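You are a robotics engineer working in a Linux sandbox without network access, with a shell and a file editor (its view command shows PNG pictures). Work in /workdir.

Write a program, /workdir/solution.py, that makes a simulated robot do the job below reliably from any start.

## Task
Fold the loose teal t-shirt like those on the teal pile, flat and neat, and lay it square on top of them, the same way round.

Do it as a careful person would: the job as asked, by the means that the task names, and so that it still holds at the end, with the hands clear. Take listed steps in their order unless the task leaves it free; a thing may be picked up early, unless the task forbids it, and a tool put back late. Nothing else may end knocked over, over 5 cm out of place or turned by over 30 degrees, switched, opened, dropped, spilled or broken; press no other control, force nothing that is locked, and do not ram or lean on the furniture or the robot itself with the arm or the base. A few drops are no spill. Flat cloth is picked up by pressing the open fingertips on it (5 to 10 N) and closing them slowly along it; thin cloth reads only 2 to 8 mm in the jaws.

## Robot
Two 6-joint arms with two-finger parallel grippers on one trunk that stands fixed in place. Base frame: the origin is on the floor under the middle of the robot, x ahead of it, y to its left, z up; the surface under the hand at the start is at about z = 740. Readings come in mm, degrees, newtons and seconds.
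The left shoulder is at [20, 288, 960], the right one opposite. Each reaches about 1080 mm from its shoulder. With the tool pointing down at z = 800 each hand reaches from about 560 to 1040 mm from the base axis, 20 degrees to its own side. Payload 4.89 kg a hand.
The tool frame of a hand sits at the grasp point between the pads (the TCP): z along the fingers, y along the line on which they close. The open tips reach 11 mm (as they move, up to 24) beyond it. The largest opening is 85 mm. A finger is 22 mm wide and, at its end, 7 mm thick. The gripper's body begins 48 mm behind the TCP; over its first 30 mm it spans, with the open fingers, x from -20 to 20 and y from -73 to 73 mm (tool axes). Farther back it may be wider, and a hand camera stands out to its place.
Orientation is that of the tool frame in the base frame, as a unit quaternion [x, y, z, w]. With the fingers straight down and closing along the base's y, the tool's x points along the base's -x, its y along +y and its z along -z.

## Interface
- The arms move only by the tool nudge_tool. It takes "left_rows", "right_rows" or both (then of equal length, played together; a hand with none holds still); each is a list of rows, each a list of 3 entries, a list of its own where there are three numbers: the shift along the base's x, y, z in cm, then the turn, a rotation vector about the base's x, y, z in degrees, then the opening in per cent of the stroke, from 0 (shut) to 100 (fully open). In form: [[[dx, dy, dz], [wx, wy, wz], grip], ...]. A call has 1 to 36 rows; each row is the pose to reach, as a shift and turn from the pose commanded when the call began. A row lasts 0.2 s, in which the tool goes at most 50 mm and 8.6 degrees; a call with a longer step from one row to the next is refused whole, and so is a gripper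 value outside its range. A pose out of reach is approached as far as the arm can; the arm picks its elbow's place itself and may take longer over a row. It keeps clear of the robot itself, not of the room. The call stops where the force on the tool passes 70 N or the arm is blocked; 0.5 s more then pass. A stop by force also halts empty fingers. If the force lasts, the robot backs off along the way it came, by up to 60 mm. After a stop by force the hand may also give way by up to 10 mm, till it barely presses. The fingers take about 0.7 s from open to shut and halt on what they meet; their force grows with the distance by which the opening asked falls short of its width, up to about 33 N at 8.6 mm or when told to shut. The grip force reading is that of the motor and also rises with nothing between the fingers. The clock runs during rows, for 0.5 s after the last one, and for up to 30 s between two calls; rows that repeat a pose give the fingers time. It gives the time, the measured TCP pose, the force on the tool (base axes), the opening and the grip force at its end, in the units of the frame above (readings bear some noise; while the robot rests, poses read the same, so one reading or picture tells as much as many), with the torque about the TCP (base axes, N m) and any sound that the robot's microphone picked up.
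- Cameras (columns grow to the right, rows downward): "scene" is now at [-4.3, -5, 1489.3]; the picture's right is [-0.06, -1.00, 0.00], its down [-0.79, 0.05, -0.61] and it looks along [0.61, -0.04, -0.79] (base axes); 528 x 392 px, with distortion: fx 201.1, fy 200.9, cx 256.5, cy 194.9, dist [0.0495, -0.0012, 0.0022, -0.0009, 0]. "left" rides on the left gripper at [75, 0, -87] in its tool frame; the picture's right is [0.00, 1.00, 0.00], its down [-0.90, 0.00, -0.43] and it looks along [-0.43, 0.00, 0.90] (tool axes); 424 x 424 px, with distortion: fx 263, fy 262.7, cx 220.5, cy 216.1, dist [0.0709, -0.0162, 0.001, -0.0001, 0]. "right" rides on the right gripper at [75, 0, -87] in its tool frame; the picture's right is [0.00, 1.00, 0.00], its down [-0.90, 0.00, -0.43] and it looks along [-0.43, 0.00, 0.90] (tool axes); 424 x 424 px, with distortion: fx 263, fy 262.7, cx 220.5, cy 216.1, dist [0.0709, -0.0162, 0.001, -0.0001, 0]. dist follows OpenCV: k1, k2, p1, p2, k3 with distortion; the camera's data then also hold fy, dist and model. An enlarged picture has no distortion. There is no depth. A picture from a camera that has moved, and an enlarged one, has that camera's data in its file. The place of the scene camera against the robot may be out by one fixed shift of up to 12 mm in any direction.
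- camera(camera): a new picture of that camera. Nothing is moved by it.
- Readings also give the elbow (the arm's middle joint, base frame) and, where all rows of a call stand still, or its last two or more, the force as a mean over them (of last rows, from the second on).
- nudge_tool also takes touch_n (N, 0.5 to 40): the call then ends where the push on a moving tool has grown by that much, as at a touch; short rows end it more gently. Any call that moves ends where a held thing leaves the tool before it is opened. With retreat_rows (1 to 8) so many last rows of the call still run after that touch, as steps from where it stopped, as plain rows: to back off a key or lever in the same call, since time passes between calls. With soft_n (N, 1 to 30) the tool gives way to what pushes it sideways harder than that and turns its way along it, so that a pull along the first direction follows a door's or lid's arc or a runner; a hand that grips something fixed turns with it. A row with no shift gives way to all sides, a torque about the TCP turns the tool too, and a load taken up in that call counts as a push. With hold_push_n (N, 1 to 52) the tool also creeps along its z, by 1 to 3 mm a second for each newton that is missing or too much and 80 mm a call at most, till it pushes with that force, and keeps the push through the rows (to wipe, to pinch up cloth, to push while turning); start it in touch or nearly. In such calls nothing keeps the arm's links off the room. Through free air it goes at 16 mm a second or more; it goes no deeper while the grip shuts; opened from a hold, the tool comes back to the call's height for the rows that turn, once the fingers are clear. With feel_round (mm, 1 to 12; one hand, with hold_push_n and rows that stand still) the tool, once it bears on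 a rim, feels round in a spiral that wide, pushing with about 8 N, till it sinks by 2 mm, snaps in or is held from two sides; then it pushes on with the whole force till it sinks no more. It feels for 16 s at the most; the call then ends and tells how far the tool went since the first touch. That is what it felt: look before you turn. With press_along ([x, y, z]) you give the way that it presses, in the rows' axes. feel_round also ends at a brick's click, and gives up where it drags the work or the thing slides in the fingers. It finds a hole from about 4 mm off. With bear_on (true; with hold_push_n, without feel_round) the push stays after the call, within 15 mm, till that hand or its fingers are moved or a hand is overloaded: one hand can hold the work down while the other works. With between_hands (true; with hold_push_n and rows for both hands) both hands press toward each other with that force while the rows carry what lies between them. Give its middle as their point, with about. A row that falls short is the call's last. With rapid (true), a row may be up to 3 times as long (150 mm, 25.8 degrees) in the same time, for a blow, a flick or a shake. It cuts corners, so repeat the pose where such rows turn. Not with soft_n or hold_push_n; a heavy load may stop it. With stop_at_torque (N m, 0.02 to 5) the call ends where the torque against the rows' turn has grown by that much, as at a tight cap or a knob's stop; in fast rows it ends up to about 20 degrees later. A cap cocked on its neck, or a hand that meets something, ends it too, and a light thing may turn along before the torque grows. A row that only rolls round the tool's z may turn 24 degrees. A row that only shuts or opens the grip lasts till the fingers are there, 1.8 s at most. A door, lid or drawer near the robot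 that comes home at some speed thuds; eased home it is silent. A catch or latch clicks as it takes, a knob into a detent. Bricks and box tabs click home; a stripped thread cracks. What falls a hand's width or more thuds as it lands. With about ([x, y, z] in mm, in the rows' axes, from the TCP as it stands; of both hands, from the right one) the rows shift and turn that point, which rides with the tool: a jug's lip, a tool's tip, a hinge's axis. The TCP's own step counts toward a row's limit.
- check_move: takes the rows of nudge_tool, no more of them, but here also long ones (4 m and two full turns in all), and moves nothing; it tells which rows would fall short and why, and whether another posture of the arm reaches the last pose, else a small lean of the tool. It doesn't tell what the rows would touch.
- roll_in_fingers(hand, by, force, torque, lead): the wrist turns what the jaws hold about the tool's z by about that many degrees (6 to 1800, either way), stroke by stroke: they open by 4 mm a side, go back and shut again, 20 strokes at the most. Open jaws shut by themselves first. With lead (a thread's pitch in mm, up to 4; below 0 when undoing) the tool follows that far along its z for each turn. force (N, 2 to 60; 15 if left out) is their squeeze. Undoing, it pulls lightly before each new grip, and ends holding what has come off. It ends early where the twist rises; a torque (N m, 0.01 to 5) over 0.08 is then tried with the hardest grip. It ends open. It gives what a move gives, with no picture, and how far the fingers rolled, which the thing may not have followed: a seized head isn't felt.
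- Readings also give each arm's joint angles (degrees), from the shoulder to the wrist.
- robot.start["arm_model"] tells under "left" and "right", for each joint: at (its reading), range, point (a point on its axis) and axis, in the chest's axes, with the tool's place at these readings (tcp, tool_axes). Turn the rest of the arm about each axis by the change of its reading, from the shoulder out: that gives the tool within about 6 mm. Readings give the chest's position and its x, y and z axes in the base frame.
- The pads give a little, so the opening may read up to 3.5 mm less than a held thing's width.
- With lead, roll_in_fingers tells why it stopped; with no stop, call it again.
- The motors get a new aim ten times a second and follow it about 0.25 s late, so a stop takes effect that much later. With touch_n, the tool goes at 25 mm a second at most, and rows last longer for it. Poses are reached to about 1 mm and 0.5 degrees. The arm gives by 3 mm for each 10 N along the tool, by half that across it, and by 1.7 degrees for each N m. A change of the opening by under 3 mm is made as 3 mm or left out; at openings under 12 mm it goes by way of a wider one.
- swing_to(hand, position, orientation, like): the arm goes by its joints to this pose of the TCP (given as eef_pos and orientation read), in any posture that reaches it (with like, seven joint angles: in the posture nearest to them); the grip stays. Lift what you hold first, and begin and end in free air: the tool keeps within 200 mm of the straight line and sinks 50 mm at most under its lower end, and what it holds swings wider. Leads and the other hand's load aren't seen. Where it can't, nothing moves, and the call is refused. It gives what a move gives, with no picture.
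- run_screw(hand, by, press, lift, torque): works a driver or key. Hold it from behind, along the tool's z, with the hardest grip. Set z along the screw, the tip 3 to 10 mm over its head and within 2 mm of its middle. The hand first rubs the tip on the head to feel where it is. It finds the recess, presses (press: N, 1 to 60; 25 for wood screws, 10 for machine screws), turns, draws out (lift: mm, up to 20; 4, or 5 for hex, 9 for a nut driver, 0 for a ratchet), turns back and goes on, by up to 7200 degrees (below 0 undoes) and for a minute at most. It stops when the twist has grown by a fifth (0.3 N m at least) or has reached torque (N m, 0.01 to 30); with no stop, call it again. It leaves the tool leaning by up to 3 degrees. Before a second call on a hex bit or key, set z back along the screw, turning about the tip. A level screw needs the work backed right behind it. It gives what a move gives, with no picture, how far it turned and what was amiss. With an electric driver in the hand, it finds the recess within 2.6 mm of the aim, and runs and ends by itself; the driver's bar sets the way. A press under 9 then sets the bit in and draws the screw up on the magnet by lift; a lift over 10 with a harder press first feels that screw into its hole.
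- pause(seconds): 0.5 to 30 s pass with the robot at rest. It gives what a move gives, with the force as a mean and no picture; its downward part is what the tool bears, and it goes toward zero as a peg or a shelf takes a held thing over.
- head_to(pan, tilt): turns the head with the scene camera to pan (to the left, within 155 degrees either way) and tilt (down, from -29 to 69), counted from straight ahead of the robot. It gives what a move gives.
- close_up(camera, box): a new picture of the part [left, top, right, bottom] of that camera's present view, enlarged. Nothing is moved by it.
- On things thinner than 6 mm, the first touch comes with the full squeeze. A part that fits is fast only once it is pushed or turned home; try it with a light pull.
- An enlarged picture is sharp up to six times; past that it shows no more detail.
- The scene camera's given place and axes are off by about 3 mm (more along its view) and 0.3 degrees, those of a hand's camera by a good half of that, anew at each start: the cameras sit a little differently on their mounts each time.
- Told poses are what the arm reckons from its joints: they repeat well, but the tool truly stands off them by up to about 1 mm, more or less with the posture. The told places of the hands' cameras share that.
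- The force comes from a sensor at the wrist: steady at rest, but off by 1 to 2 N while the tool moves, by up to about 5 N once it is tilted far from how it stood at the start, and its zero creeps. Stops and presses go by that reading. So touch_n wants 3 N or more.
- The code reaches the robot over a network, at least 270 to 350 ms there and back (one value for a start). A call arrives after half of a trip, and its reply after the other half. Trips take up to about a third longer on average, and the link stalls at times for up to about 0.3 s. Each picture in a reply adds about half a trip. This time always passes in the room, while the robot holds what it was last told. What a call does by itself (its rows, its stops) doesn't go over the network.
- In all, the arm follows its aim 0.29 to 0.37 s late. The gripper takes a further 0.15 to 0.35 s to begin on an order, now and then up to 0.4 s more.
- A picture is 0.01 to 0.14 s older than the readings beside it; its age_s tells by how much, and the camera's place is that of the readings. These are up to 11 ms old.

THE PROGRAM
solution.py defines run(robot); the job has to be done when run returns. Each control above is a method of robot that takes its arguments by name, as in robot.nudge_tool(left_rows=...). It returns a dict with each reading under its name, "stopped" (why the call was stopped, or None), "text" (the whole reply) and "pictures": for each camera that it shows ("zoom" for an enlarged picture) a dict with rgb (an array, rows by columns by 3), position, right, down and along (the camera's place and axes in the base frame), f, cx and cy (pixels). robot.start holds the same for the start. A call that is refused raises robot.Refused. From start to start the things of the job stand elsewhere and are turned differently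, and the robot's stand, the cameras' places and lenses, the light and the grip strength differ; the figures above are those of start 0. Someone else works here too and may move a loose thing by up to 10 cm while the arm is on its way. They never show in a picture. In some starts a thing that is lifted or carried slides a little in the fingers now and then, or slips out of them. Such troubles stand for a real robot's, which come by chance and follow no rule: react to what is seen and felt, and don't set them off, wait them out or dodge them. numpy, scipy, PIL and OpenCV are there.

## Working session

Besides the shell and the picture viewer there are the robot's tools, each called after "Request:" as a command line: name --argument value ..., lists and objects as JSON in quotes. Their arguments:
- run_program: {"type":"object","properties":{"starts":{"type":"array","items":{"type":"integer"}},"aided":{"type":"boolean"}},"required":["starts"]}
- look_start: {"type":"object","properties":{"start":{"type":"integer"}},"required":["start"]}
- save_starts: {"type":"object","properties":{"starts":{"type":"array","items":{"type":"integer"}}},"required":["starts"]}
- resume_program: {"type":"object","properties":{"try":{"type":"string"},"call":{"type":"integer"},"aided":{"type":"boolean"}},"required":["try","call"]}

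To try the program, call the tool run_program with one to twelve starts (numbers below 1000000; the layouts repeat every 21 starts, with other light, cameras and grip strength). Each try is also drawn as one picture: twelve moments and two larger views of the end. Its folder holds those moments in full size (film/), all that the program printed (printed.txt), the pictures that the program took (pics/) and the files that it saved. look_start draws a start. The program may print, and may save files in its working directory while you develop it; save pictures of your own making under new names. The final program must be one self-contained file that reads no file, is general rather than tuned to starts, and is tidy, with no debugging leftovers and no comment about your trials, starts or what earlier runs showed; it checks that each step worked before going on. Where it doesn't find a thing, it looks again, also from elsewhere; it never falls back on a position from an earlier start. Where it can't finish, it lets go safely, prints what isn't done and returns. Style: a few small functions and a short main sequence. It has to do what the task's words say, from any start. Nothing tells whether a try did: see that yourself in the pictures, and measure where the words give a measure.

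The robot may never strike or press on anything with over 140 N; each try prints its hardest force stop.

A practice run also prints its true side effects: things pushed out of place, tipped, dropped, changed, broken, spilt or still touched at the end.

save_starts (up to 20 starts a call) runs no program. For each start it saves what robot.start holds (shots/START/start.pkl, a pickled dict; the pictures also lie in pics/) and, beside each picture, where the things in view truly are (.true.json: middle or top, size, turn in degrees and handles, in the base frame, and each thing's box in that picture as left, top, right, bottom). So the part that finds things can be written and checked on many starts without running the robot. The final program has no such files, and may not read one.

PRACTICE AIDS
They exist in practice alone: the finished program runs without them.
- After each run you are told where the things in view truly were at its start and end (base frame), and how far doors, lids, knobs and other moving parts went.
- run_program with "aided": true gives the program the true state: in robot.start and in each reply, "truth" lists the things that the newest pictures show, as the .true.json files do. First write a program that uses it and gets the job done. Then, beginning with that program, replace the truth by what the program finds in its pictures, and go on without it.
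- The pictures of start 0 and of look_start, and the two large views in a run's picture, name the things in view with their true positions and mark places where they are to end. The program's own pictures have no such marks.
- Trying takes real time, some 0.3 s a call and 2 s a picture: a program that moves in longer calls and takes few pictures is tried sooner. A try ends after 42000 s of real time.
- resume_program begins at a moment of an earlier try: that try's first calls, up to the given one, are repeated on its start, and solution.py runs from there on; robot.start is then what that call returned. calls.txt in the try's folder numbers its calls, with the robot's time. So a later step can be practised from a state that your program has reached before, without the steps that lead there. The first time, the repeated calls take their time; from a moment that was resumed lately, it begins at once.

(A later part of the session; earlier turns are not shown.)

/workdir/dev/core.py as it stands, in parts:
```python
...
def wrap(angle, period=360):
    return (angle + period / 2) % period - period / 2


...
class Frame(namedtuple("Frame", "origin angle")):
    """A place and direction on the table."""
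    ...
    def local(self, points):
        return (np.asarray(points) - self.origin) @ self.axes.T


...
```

View /tmp/a.png

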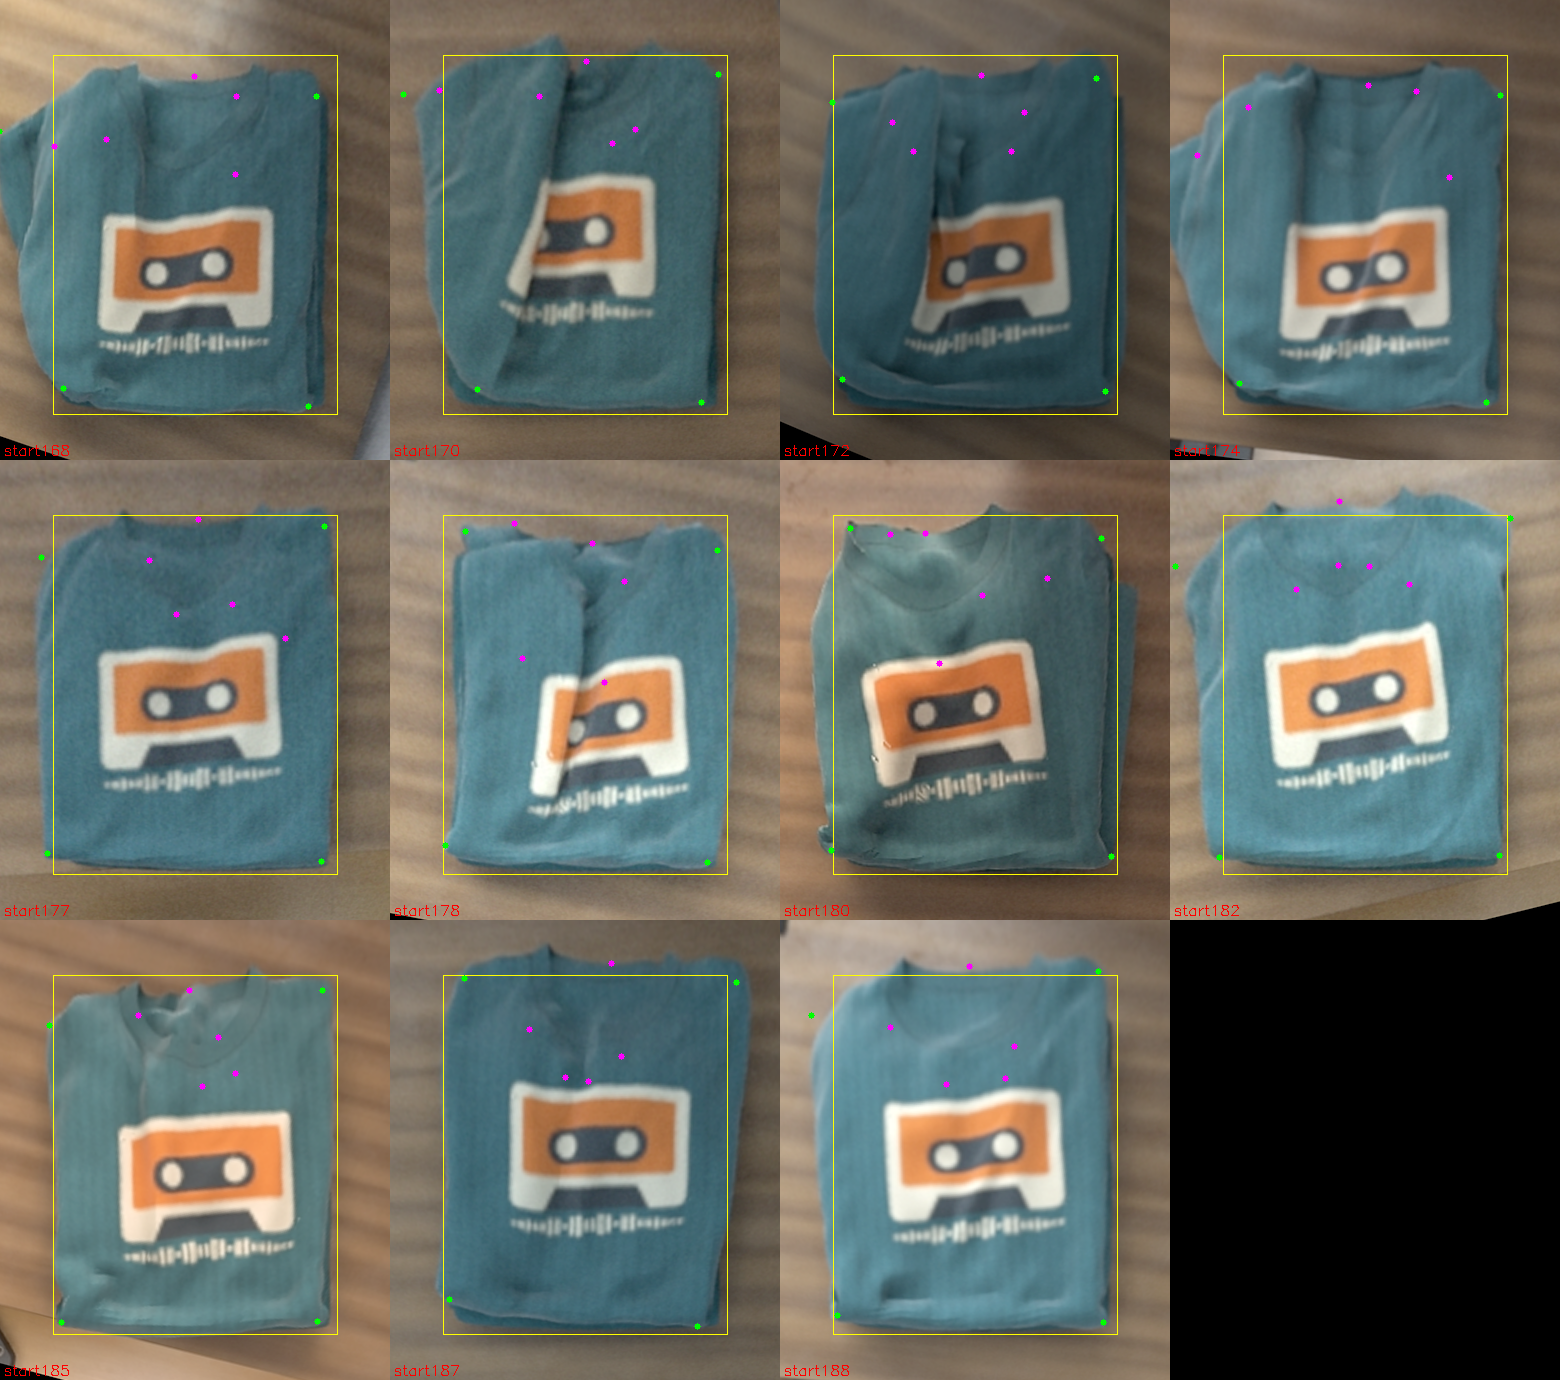

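```bash
cd /workdir/dev; cat topv.py pick.py; python topv.py /tmp/a.png 755 0 0 240 240 1.25 4 $(python pick.py 009 packet left); grep -h -A1 "\] packet" ../runs/009_*/log.txt | cut -c1-400
```

```text
"""topv.py out z cx cy half res cols files(pkl, '+' joins)... : metric top views with a 50mm grid"""
import sys,pickle,numpy as np,cv2,core,geo
def view(fs,z,cx,cy,hx,hy,res):
    xs,ys=np.arange(cx+hx,cx-hx,-res),np.arange(cy+hy,cy-hy,-res); P=core.grid(xs,ys,z); best=np.full(P.shape[:2],1e12); im=np.zeros(P.shape,np.uint8)
    for f in fs:
        p,poses,tab,truth=pickle.load(open(f,'rb')); u,v=core.project(p,P); h,w=p['rgb'].shape[:2]
        d=((P-p['position'])**2).sum(-1); d[(u<0)|(v<0)|(u>w-1)|(v>h-1)]=2e12
        m=d<best; im[m]=cv2.remap(p['rgb'],u,v,cv2.INTER_CUBIC)[m]; best=np.minimum(best,d)
    im=np.uint8(255*(im/255)**.7)
    px=lambda x,y:(int(round((cy+hy-y)/res)),int(round((cx+hx-x)/res)))
    for x in range(0,1400,50):
        for y in range(-1100,800,50): cv2.circle(im,px(x,y),1,(255,255,255),-1)
        if x%100==0: cv2.putText(im,str(x),(2,px(x,0)[1]+4),0,.4,(255,255,0))
    for y in range(-1100,800,100): cv2.putText(im,str(y),(px(0,y)[0]-12,10),0,.4,(255,255,0))
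    for t in truth or []:
        if 'loose' in t['name']:
            for c in t['own_corners']+[t['neck']]: cv2.circle(im,px(*c[:2]),3,(255,0,255),-1)
    cv2.putText(im,'/'.join(fs[0].split('/')[-2:])[:-4],(30,im.shape[0]-5),0,.45,(255,0,0))
    return im
if __name__=='__main__':
    out=sys.argv[1]; z,cx,cy,hx,hy,res,cols=map(float,sys.argv[2:9]); cols=int(cols); ims=[]
    for f in sys.argv[9:]:
        fs=f.split('+'); c=(cx,cy)
        if cx==0: c=[t for t in pickle.load(open(fs[-1],'rb'))[3] if 'loose' in t['name']][0]['centre'][:2]
        ims.append(view(fs,z,*c,hx,hy,res))
    ims+=[ims[0]*0]*(-len(ims)%cols)
    geo.save(out,np.vstack([np.hstack(ims[i:i+cols]) for i in range(0,len(ims),cols)]))
"""pick.py run label camera offset [nth] -> picture files taken at (call of the label + offset)"""
import sys,glob,re
run,label,cam=sys.argv[1:4]; nth=[int(x) for x in sys.argv[4:]]
for d in sorted(glob.glob(f'/workdir/runs/{run}*'),key=lambda d:(d[:17],int(re.findall(r'start(\d+)',d)[0]))):
    ns=[int(m.group(1)) for m in (re.match(r'\[(\d+) \S+ \S+\] '+label,l) for l in open(d+'/log.txt')) if m]
    for i,n in enumerate(ns):
        if nth and i not in nth and i-len(ns) not in nth: continue
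        fs=[f for f in sorted(glob.glob(f'{d}/s*_{cam}.pkl')) if int(f.split('/')[-1][1:4])<=n]
        if fs: print(fs[-1])
[50 134s 5329] packet Frame([472.  55.],449.2) [0. 0.] [[1.0, -3.0, 3.0], [326.0, 302.0, 299.0]] [[-133.0, -132.0, -128.0], [132.0, 133.0, 127.0]]
[50 134s 5329]     T {'centre': [465, 211, 756], 'corners': [[345, 356, 742], [337, 73, 766], [599, 61, 746], [595, 367, 771]], 'top_z': 804.0, 'own_corners': [[433, 372, 751], [532, 358, 751], [563, 256, 751], [434, 230, 757]], 'lies_open': 0.24, 'neck': [487, 324, 769]}
--
[50 133s 5579] packet Frame([475. 285.],446.7) [0. 0.] [[1.0, -5.0, 7.0], [287.0, 286.0, 290.0]] [[-141.0, -130.0, -142.0], [135.0, 133.0, 127.0]]
[50 133s 5579]     T {'centre': [482, 442, 757], 'corners': [[341, 309, 746], [607, 284, 761], [617, 563, 743], [371, 585, 752]], 'top_z': 822.0, 'own_corners': [[438, 589, 749], [542, 559, 754], [584, 506, 749], [526, 451, 770]], 'lies_open': 0.23, 'neck': [492, 479, 771]}
--
[54 143s 5917] packet Frame([472. 120.],449.8) [0. 0.] [[0.0, -3.0, 2.0], [345.0, 345.0, 344.0]] [[-136.0, -138.0, -133.0], [149.0, 142.0, 135.0]]
[54 143s 5917]     T {'centre': [466, 281, 755], 'corners': [[326, 132, 749], [602, 133, 756], [591, 453, 768], [361, 454, 761]], 'top_z': 787.0, 'own_corners': [[417, 427, 742], [520, 394, 746], [547, 315, 748], [446, 302, 759]], 'lies_open': 0.27, 'neck': [481, 463, 741]}
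--
[50 132s 5480] packet Frame([475.  75.],448.6) [0. 0.] [[-0.0, -2.0, 3.0], [318.0, 305.0, 298.0]] [[-134.0, -135.0, -130.0], [136.0, 133.0, 128.0]]
[50 132s 5480]     T {'centre': [472, 230, 757], 'corners': [[358, 381, 753], [342, 84, 756], [604, 79, 756], [606, 378, 753]], 'top_z': 814.0, 'own_corners': [[438, 391, 749], [544, 375, 759], [577, 270, 754], [462, 212, 752]], 'lies_open': 0.24, 'neck': [494, 372, 747]}
--
[62 163s 5471] packet Frame([633.  60.],449.3) [0. 0.] [[-1.0, -5.0, 4.0], [349.0, 323.0, 337.0]] [[-139.0, -135.0, -122.0], [156.0, 145.0, 128.0]]
[62 163s 5471]     T {'centre': [637, 222, 756], 'corners': [[483, 71, 754], [762, 71, 767], [763, 389, 755], [539, 394, 742]], 'top_z': 788.0, 'own_corners': [[601, 352, 745], [672, 326, 749], [744, 265, 758], [610, 260, 746]], 'lies_open': 0.26, 'neck': [653, 381, 743]}
--
[57 148s 5396] packet Frame([481. -31.],447.0) [0. 0.] [[2.0, -1.0, 1.0], [300.0, 302.0, 304.0]] [[-135.0, -135.0, -130.0], [143.0, 138.0, 131.0]]
[57 148s 5396]     T {'centre': [488, 125, 756], 'corners': [[335, -9, 762], [600, -28, 752], [616, 262, 747], [389, 277, 753]], 'top_z': 814.0, 'own_corners': [[459, 285, 748], [516, 255, 756], [507, 143, 751], [412, 160, 754]], 'lies_open': 0.23, 'neck': [498, 213, 781]}
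--
[50 136s 5751] packet Frame([474.  55.],444.5) [0. 0.] [[7.0, -3.0, -0.0], [296.0, 294.0, 302.0]] [[-137.0, -135.0, -144.0], [143.0, 135.0, 131.0]]
[50 136s 5751]     T {'centre': [478, 208, 757], 'corners': [[330, 76, 762], [603, 51, 755], [631, 329, 751], [369, 360, 742]], 'top_z': 808.0, 'own_corners': [[449, 366, 750], [543, 329, 752], [590, 260, 750], [470, 195, 750]], 'lies_open': 0.24, 'neck': [490, 266, 772]}
--
[62 172s 5452] packet Frame([607. -86.],447.9) [0. 0.] [[-1.0, -2.0, 4.0], [324.0, 301.0, 317.0]] [[-142.0, -133.0, -125.0], [161.0, 160.0, 148.0]]
[62 172s 5452]     T {'centre': [600, 77, 756], 'corners': [[486, 213, 771], [450, -66, 755], [741, -84, 758], [720, 201, 761]], 'top_z': 815.0, 'own_corners': [[585, 202, 743], [633, 177, 751], [663, 142, 749], [627, 86, 773]], 'lies_open': 0.25, 'neck': [607, 150, 772]}
--
[60 154s 5381] packet Frame([ 465. -160.],447.3) [0. 0.] [[2.0, -2.0, 1.0], [298.0, 291.0, 294.0]] [[-134.0, -132.0, -145.0], [134.0, 131.0, 129.0]]
[60 154s 5382]     T {'centre': [477, -6, 756], 'corners': [[333, -145, 764], [598, -162, 750], [586, 137, 743], [360, 144, 742]], 'top_z': 823.0, 'own_corners': [[436, 142, 743], [503, 128, 754], [576, 17, 751], [545, 18, 763]], 'lies_open': 0.23, 'neck': [486, 25, 771]}
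--
[54 142s 5937] packet Frame([469. 148.],448.7) [0. 0.] [[-1.0, -1.0, 7.0], [362.0, 337.0, 342.0]] [[-138.0, -143.0, -131.0], [140.0, 137.0, 132.0]]
[54 142s 5937]     T {'centre': [469, 313, 755], 'corners': [[333, 168, 769], [592, 148, 766], [582, 495, 766], [374, 492, 753]], 'top_z': 788.0, 'own_corners': [[427, 430, 747], [489, 410, 749], [558, 370, 750], [473, 350, 760]], 'lies_open': 0.26, 'neck': [477, 487, 749]}
--
[50 131s 5167] packet Frame([471. 259.],444.9) [1.1 0. ] [[-1.0, -2.0, 5.0], [366.0, 355.0, 348.0]] [[-139.0, -131.0, -124.0], [134.0, 133.0, 133.0]]
[50 131s 5167]     T {'centre': [484, 422, 754], 'corners': [[339, 281, 760], [607, 260, 773], [608, 607, 755], [385, 618, 746]], 'top_z': 784.0, 'own_corners': [[451, 552, 742], [523, 522, 749], [589, 451, 750], [535, 432, 769]], 'lies_open': 0.27, 'neck': [493, 620, 742]}
```

View /tmp/a.png

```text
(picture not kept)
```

```bash
cd /workdir/dev
for s in 188 187 172 168; do echo == $s; awk '/\] packet/{f=1} f{print} /\] stacked/{exit}' ../runs/009_start$s/log.txt | cut -c1-330; done
```

```text
== 188
[50 131s 5167] packet Frame([471. 259.],444.9) [1.1 0. ] [[-1.0, -2.0, 5.0], [366.0, 355.0, 348.0]] [[-139.0, -131.0, -124.0], [134.0, 133.0, 133.0]]
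[50 131s 5167]     T {'centre': [484, 422, 754], 'corners': [[339, 281, 760], [607, 260, 773], [608, 607, 755], [385, 618, 746]], 'top_z': 784.0, 'own_corners': [[451, 552, 742], [523, 522, 749], [589, 451, 750], [535, 432, 769]], 'lies_open': 0.27, 'neck': [493, 620, 742]}
[51 138s 5222]   . l[403, 281, 770, 12, -1, -3] w54.2 F[0.6, -0.5, 5.4] r[539, 266, 769, 0, 0, 178] w54.2 F[-0.1, 0.5, 3.0]
[52 140s 5368]   . l[404, 281, 772, 12, -1, -3] w4.9 F[-0.5, -1.0, 6.1] r[539, 268, 772, 0, 0, 179] w6.6 F[-1.6, 1.8, 6.8]
[53 149s 5889]   . l[755, -190, 1158, 13, -33, -85] w4.5 F[0.0, -1.3, -1.5] r[770, -337, 1159, -1, 0, 95] w6.3 F[-0.7, 1.4, -0.6]
[55 149s 5948] over [(array([14.1, -1.3]), -0.4154227089654512)]
[55 149s 5948]     T {'centre': [770, -271, 981], 'corners': [[736, -141, 1090], [747, -400, 1098], [835, -384, 821], [816, -151, 820]], 'top_z': 1160.0, 'own_corners': [[735, -219, 831], [747, -312, 872], [759, -311, 862], [775, -258, 888]], 'lies_open': 0.07, 'neck': [797, -279, 795]}
[56 155s 6228]   . l[420, -226, 822, -3, -8, -86] w4.5 F[1.4, -0.5, 0.5] r[430, -363, 822, 0, 0, 95] w6.3 F[1.2, 0.6, 0.1]
[56 155s 6228] down
[56 155s 6228]     T {'centre': [570, -276, 792], 'corners': [[412, -161, 806], [423, -427, 806], [770, -391, 796], [710, -115, 763]], 'top_z': 835.0, 'own_corners': [[697, -190, 781], [655, -309, 791], [689, -315, 786], [645, -251, 785]], 'lies_open': 0.29, 'neck': [765, -263, 780]}
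[57 157s 6329]   . l[420, -226, 822, -3, -8, -86] w28.3 F[0.3, -0.9, 0.1] r[430, -363, 822, 0, 0, 95] w27.6 F[0.2, -0.3, 0.2]
[58 165s 6397]   . l[450, 400, 1150, 0, 0, 0] w84.7 F[0.1, 0.0, -0.1] r[510, -286, 1200, 1, 0, 0] w85.0 F[0.0, 1.0, -0.8]
[60 165s 6401] stacked [(array([27.2,  6. ]), 7.466666826640619)] 0.69
== 187
[54 142s 5937] packet Frame([469. 148.],448.7) [0. 0.] [[-1.0, -1.0, 7.0], [362.0, 337.0, 342.0]] [[-138.0, -143.0, -131.0], [140.0, 137.0, 132.0]]
[54 142s 5937]     T {'centre': [469, 313, 755], 'corners': [[333, 168, 769], [592, 148, 766], [582, 495, 766], [374, 492, 753]], 'top_z': 788.0, 'own_corners': [[427, 430, 747], [489, 410, 749], [558, 370, 750], [473, 350, 760]], 'lies_open': 0.26, 'neck': [477, 487, 749]}
[55 149s 5990]   . l[412, 162, 770, 36, -1, -1] w52.7 F[-0.9, 0.8, -1.5] r[516, 159, 768, 0, 0, 179] w54.4 F[-0.7, -0.4, 3.5]
[56 151s 6126]   . l[412, 161, 769, 37, 0, -1] w5.1 F[0.2, 1.4, 6.0] r[516, 159, 772, 1, 0, 179] w6.1 F[-1.4, -1.1, 7.3]
[57 160s 6465]   . l[733, -326, 1152, 10, -57, -94] w4.4 F[1.4, -1.3, -1.6] r[729, -437, 1161, 0, -1, 86] w5.1 F[-0.1, 1.3, -0.8]
[59 160s 6506] over [(array([8.1, 5.2]), -0.6414236262101838)]
[59 160s 6506]     T {'centre': [738, -397, 982], 'corners': [[699, -498, 973], [781, -511, 840], [816, -312, 839], [705, -273, 1096]], 'top_z': 1159.0, 'own_corners': [[734, -351, 837], [717, -398, 877], [713, -433, 872], [714, -384, 897]], 'lies_open': 0.08, 'neck': [759, -424, 794]}
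[60 165s 6725]   . l[395, -308, 817, -2, -37, -94] w4.4 F[2.2, -0.8, 0.7] r[388, -415, 821, 0, 0, 86] w5.1 F[1.1, 0.7, 0.8]
[60 165s 6725] down
[60 165s 6725]     T {'centre': [539, -378, 795], 'corners': [[366, -477, 807], [705, -538, 801], [722, -268, 791], [404, -236, 809]], 'top_z': 830.0, 'own_corners': [[669, -328, 781], [613, -386, 793], [637, -420, 780], [618, -363, 794]], 'lies_open': 0.29, 'neck': [730, -415, 779]}
[61 167s 6814]   . l[395, -308, 817, -2, -37, -94] w28.6 F[1.4, 0.5, 0.6] r[388, -415, 821, 0, 0, 86] w28.6 F[0.4, -0.2, 0.1]
[62 174s 6862]   . l[450, 400, 1150, 0, 0, 0] w85.3 F[0.2, 0.8, 0.5] r[476, -380, 1200, 1, 0, 0] w85.3 F[-0.1, -0.1, -0.5]
[64 174s 6866] stacked [(array([ 27.5, -12. ]), 1.291921337146647)] 3.44
== 172
[54 143s 5917] packet Frame([472. 120.],449.8) [0. 0.] [[0.0, -3.0, 2.0], [345.0, 345.0, 344.0]] [[-136.0, -138.0, -133.0], [149.0, 142.0, 135.0]]
[54 143s 5917]     T {'centre': [466, 281, 755], 'corners': [[326, 132, 749], [602, 133, 756], [591, 453, 768], [361, 454, 761]], 'top_z': 787.0, 'own_corners': [[417, 427, 742], [520, 394, 746], [547, 315, 748], [446, 302, 759]], 'lies_open': 0.27, 'neck': [481, 463, 741]}
[55 150s 5955]   . l[401, 135, 769, 36, -1, -1] w54.4 F[0.6, 1.4, -0.2] r[524, 132, 769, 0, 0, 179] w53.5 F[-0.8, -0.3, 6.1]
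[56 156s 6373]   . l[400, 135, 769, 36, -1, -1] w3.6 F[1.1, 2.6, 6.9] r[524, 132, 773, 0, 0, 179] w7.6 F[-0.5, -1.7, 7.0]
[57 159s 6500]   . l[400, 134, 770, 36, -1, -1] w53.2 F[0.8, 1.1, -0.6] r[524, 131, 768, 0, 0, 179] w54.0 F[0.0, -1.1, 3.2]
[58 160s 6555]   . l[400, 135, 829, 36, -1, -1] w53.2 F[0.0, 1.1, -0.9] r[523, 131, 825, 0, 0, 179] w53.5 F[-0.4, -0.7, 0.4]
[59 162s 6582]   . l[400, 134, 769, 36, -1, -1] w53.2 F[0.1, 1.6, -0.2] r[524, 132, 768, 0, 0, 179] w54.0 F[0.3, 0.1, 5.2]
[60 164s 6716]   . l[400, 134, 769, 36, -1, -1] w3.6 F[1.5, 1.6, 10.1] r[524, 133, 771, 0, 0, 179] w6.0 F[-0.5, -0.5, 10.8]
[61 172s 7003]   . l[663, -300, 1157, 13, -34, -68] w3.6 F[1.8, 1.3, -0.3] r[709, -420, 1160, 0, 0, 111] w5.5 F[-0.7, 0.0, -0.9]
[63 172s 7025] over [(array([4. , 2.9]), -0.26484872479136357)]
[63 172s 7025]     T {'centre': [692, -365, 980], 'corners': [[597, -286, 981], [713, -500, 1084], [798, -422, 836], [724, -230, 848]], 'top_z': 1159.0, 'own_corners': [[619, -316, 791], [688, -429, 854], [693, -421, 891], [676, -324, 898]], 'lies_open': 0.09, 'neck': [714, -384, 816]}
[64 178s 7133]   . l[355, -427, 817, -22, -34, -68] w3.6 F[2.8, 0.8, 1.8] r[392, -544, 821, 0, 0, 112] w5.5 F[0.8, 0.5, 1.5]
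[64 178s 7133] down
[64 178s 7133]     T {'centre': [502, -433, 793], 'corners': [[332, -355, 788], [417, -614, 804], [687, -516, 792], [580, -256, 786]], 'top_z': 829.0, 'own_corners': [[584, -317, 781], [642, -435, 788], [601, -438, 797], [565, -347, 800]], 'lies_open': 0.27, 'neck': [661, -381, 781]}
[65 180s 7184]   . l[355, -427, 817, -26, -28, -69] w28.3 F[1.0, 0.3, 2.0] r[392, -544, 821, 0, 0, 112] w27.6 F[0.0, 0.0, 0.2]
[66 188s 7234]   . l[450, 400, 1150, 0, 0, 0] w85.2 F[-0.1, 0.1, 0.1] r[439, -450, 1160, 1, 0, 15] w77.5 F[-0.3, -0.8, 0.0]
[67 190s 7238]   . l[451, 400, 1150, 0, 0, 0] w85.2 F[0.0, 0.0, 0.5] r[446, -436, 1199, 1, 0, 0] w85.2 F[-0.4, -0.7, -0.1]
[69 190s 7242] stacked [(array([-11.1,  -6.5]), 15.148194802710094)] 1.44
== 168
[50 134s 5329] packet Frame([472.  55.],449.2) [0. 0.] [[1.0, -3.0, 3.0], [326.0, 302.0, 299.0]] [[-133.0, -132.0, -128.0], [132.0, 133.0, 127.0]]
[50 134s 5329]     T {'centre': [465, 211, 756], 'corners': [[345, 356, 742], [337, 73, 766], [599, 61, 746], [595, 367, 771]], 'top_z': 804.0, 'own_corners': [[433, 372, 751], [532, 358, 751], [563, 256, 751], [434, 230, 757]], 'lies_open': 0.24, 'neck': [487, 324, 769]}
[51 141s 5362]   . l[395, 69, 770, 36, -1, -2] w53.1 F[-1.0, 0.7, 5.2] r[538, 70, 768, 0, 0, 179] w53.1 F[0.4, 0.6, 5.5]
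[52 144s 5616]   . l[395, 69, 771, 36, -1, -2] w4.0 F[-0.9, 0.8, 6.9] r[539, 70, 772, 0, 0, 179] w8.8 F[-0.8, -1.6, 8.3]
[53 153s 6056]   . l[692, -356, 1154, 14, -52, -73] w3.6 F[-0.9, 2.4, 0.0] r[736, -500, 1161, 0, 0, 108] w7.1 F[-0.3, 1.7, -0.6]
[55 153s 6097] over [(array([ 1.8, -4.2]), -0.33941091449412397)]
[55 153s 6097]     T {'centre': [715, -424, 981], 'corners': [[670, -274, 907], [730, -555, 940], [812, -527, 849], [764, -274, 862]], 'top_z': 1163.0, 'own_corners': [[636, -377, 784], [720, -492, 832], [724, -489, 913], [662, -323, 859]], 'lies_open': 0.09, 'neck': [743, -448, 820]}
[56 159s 6292]   . l[376, -462, 818, -19, -35, -73] w3.6 F[2.1, 1.7, -0.5] r[410, -602, 822, 0, 0, 108] w7.1 F[0.7, 1.4, 0.6]
[56 159s 6292] down
[56 159s 6292]     T {'centre': [519, -477, 790], 'corners': [[362, -406, 802], [414, -655, 803], [707, -569, 789], [575, -279, 779]], 'top_z': 823.0, 'own_corners': [[601, -382, 780], [682, -494, 787], [608, -518, 794], [576, -335, 783]], 'lies_open': 0.28, 'neck': [688, -449, 781]}
[57 160s 6369]   . l[376, -462, 818, -19, -35, -73] w27.5 F[0.4, 2.1, -0.7] r[410, -602, 822, 0, 0, 108] w27.9 F[0.3, 0.8, 0.2]
[58 169s 6442]   . l[450, 400, 1150, 0, 0, 0] w85.3 F[0.0, -0.1, -0.5] r[462, -508, 1160, 1, 0, 14] w77.9 F[0.1, 0.7, 0.1]
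[59 170s 6445]   . l[450, 400, 1150, 0, 0, 0] w85.3 F[0.3, 0.1, -0.6] r[470, -493, 1200, 1, 0, 0] w84.8 F[-0.5, 0.6, -0.7]
[61 170s 6449] stacked [(array([-14.1,   7.5]), 7.0450995270458066)] 48.06
```

```bash
cd /workdir/dev; cat > own.py <<'EOF'
"""own.py run: truth hem corners / cuffs / neck in the strip's frame, the packet's frame"""
import sys,re,glob,ast,numpy as np
from core import *
for d in sorted(glob.glob(f'/workdir/runs/{sys.argv[1]}*'),key=lambda d:int(d.split('start')[1])):
    L=open(d+'/log.txt').read().split('\n'); out={}
    for i,l in enumerate(L):
        m=re.match(r'\[\d+ \S+ \S+\] (both sides|packet) Frame\(\[(.*?)\],(.*?)\)',l)
        if m and ' T ' in L[i+1] and 'packet' not in out:
            f=Frame(np.array(m[2].split(),float),float(m[3])); t=ast.literal_eval(L[i+1].split(' T ')[1])
            out[m[1]]=(round(wrap(f.angle)),f.local(np.array(t['own_corners']+[t['neck']])[:,:2]).round().astype(int).tolist(),t['top_z'])
    print(d.split('start')[1],*out.values())
EOF
python own.py 009; python own.py 008; python meas.py 008 | grep -v corners | cut -c1-200
```

```text
168 (88, [[713, 44], [700, -81], [183, 75], [229, -63], [45, -6]], 774.0) (89, [[316, 43], [304, -56], [202, -88], [174, 40], [269, -11]], 804.0)
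170 (88, [[706, 55], [677, -79], [160, 56], [231, -61], [36, 4]], 776.0) (87, [[301, 54], [277, -51], [227, -96], [169, -41], [195, -6]], 822.0)
171 (89, [[703, 54], [681, -59], [159, 96], [218, -57], [35, -5]], 773.0)
172 (89, [[711, 54], [680, -40], [177, 95], [225, -24], [44, -3]], 775.0) (90, [[307, 56], [274, -47], [195, -74], [182, 27], [343, -8]], 787.0)
174 (88, [[712, 43], [700, -60], [182, 47], [229, -38], [45, -7]], 774.0) (89, [[315, 45], [302, -62], [197, -97], [137, 16], [297, -12]], 814.0)
177 (88, [[696, 30], [669, -70], [143, 57], [223, -56], [31, -8]], 771.0) (89, [[292, 36], [266, -36], [206, -108], [200, 25], [321, -16]], 788.0)
178 (86, [[712, 33], [686, -36], [168, 65], [234, -48], [48, -11]], 774.0) (87, [[314, 39], [287, -20], [175, -17], [187, 79], [245, -4]], 814.0)
180 (86, [[718, 59], [683, -42], [149, 62], [247, -55], [39, 7]], 773.0) (84, [[307, 55], [279, -42], [215, -96], [139, 17], [212, 4]], 808.0)
182 (90, [[691, 25], [667, -57], [149, 86], [206, -66], [28, -2]], 777.0) (88, [[287, 33], [264, -16], [230, -48], [173, -14], [236, 9]], 815.0)
185 (88, [[709, 29], [693, -40], [169, 85], [226, -73], [46, -10]], 774.0) (87, [[300, 43], [289, -24], [182, -103], [182, -72], [186, -12]], 823.0)
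187 (89, [[708, 44], [684, -45], [168, 97], [222, -56], [42, -1]], 773.0) (89, [[281, 48], [262, -14], [224, -84], [202, 1], [339, 0]], 788.0)
188 (88, [[706, 47], [680, -33], [155, 59], [227, -63], [31, -2]], 773.0) (85, [[290, 46], [267, -28], [202, -100], [178, -48], [362, 10]], 784.0)
147
148
149
150
153
154
155
156
159
161
165
167
start147 along -190.0 179.0 across -160.0 162.0 size [369. 323.] [(-146, 153), (-153, 159), (-160, 162), (-157, 144)] [([-28.0, -7.0], 6.8)]
start148 along -183.0 182.0 across -170.0 155.0 size [365. 325.] [(-151, 146), (-157, 148), (-166, 152), (-168, 150)] [([-39.0, -11.0], 3.7)]
start149 along -180.0 187.0 across -181.0 153.0 size [368. 334.] [(-150, 153), (-163, 148), (-176, 148), (-175, 146)] [([-22.0, -4.0], 2.1)]
start153 along -184.0 183.0 across -155.0 162.0 size [368. 317.] [(-140, 157), (-146, 155), (-150, 161), (-154, 146)] [([-40.0, 7.0], 2.8)]
start154 along -181.0 187.0 across -158.0 160.0 size [368. 318.] [(-147, 152), (-150, 155), (-157, 158), (-156, 158)] [([-26.0, -4.0], 5.9)]
start155 along -183.0 184.0 across -168.0 145.0 size [367. 313.] [(-141, 141), (-150, 143), (-162, 140), (-167, 142)] [([-34.0, -14.0], 0.1)]
start159 along -185.0 185.0 across -149.0 174.0 size [370. 323.] [(-141, 159), (-145, 168), (-149, 174), (-136, 162)] [([30.0, -4.0], 0.4)]
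start165 along -180.0 183.0 across -171.0 156.0 size [363. 328.] [(-158, 147), (-161, 149), (-169, 155), (-168, 155)] [([-33.0, -6.0], 9.9)]
start167 along -182.0 177.0 across -169.0 170.0 size [359. 339.] [(-148, 143), (-159, 150), (-167, 151), (-160, 164)] [([-43.0, -11.0], 7.1)]
```

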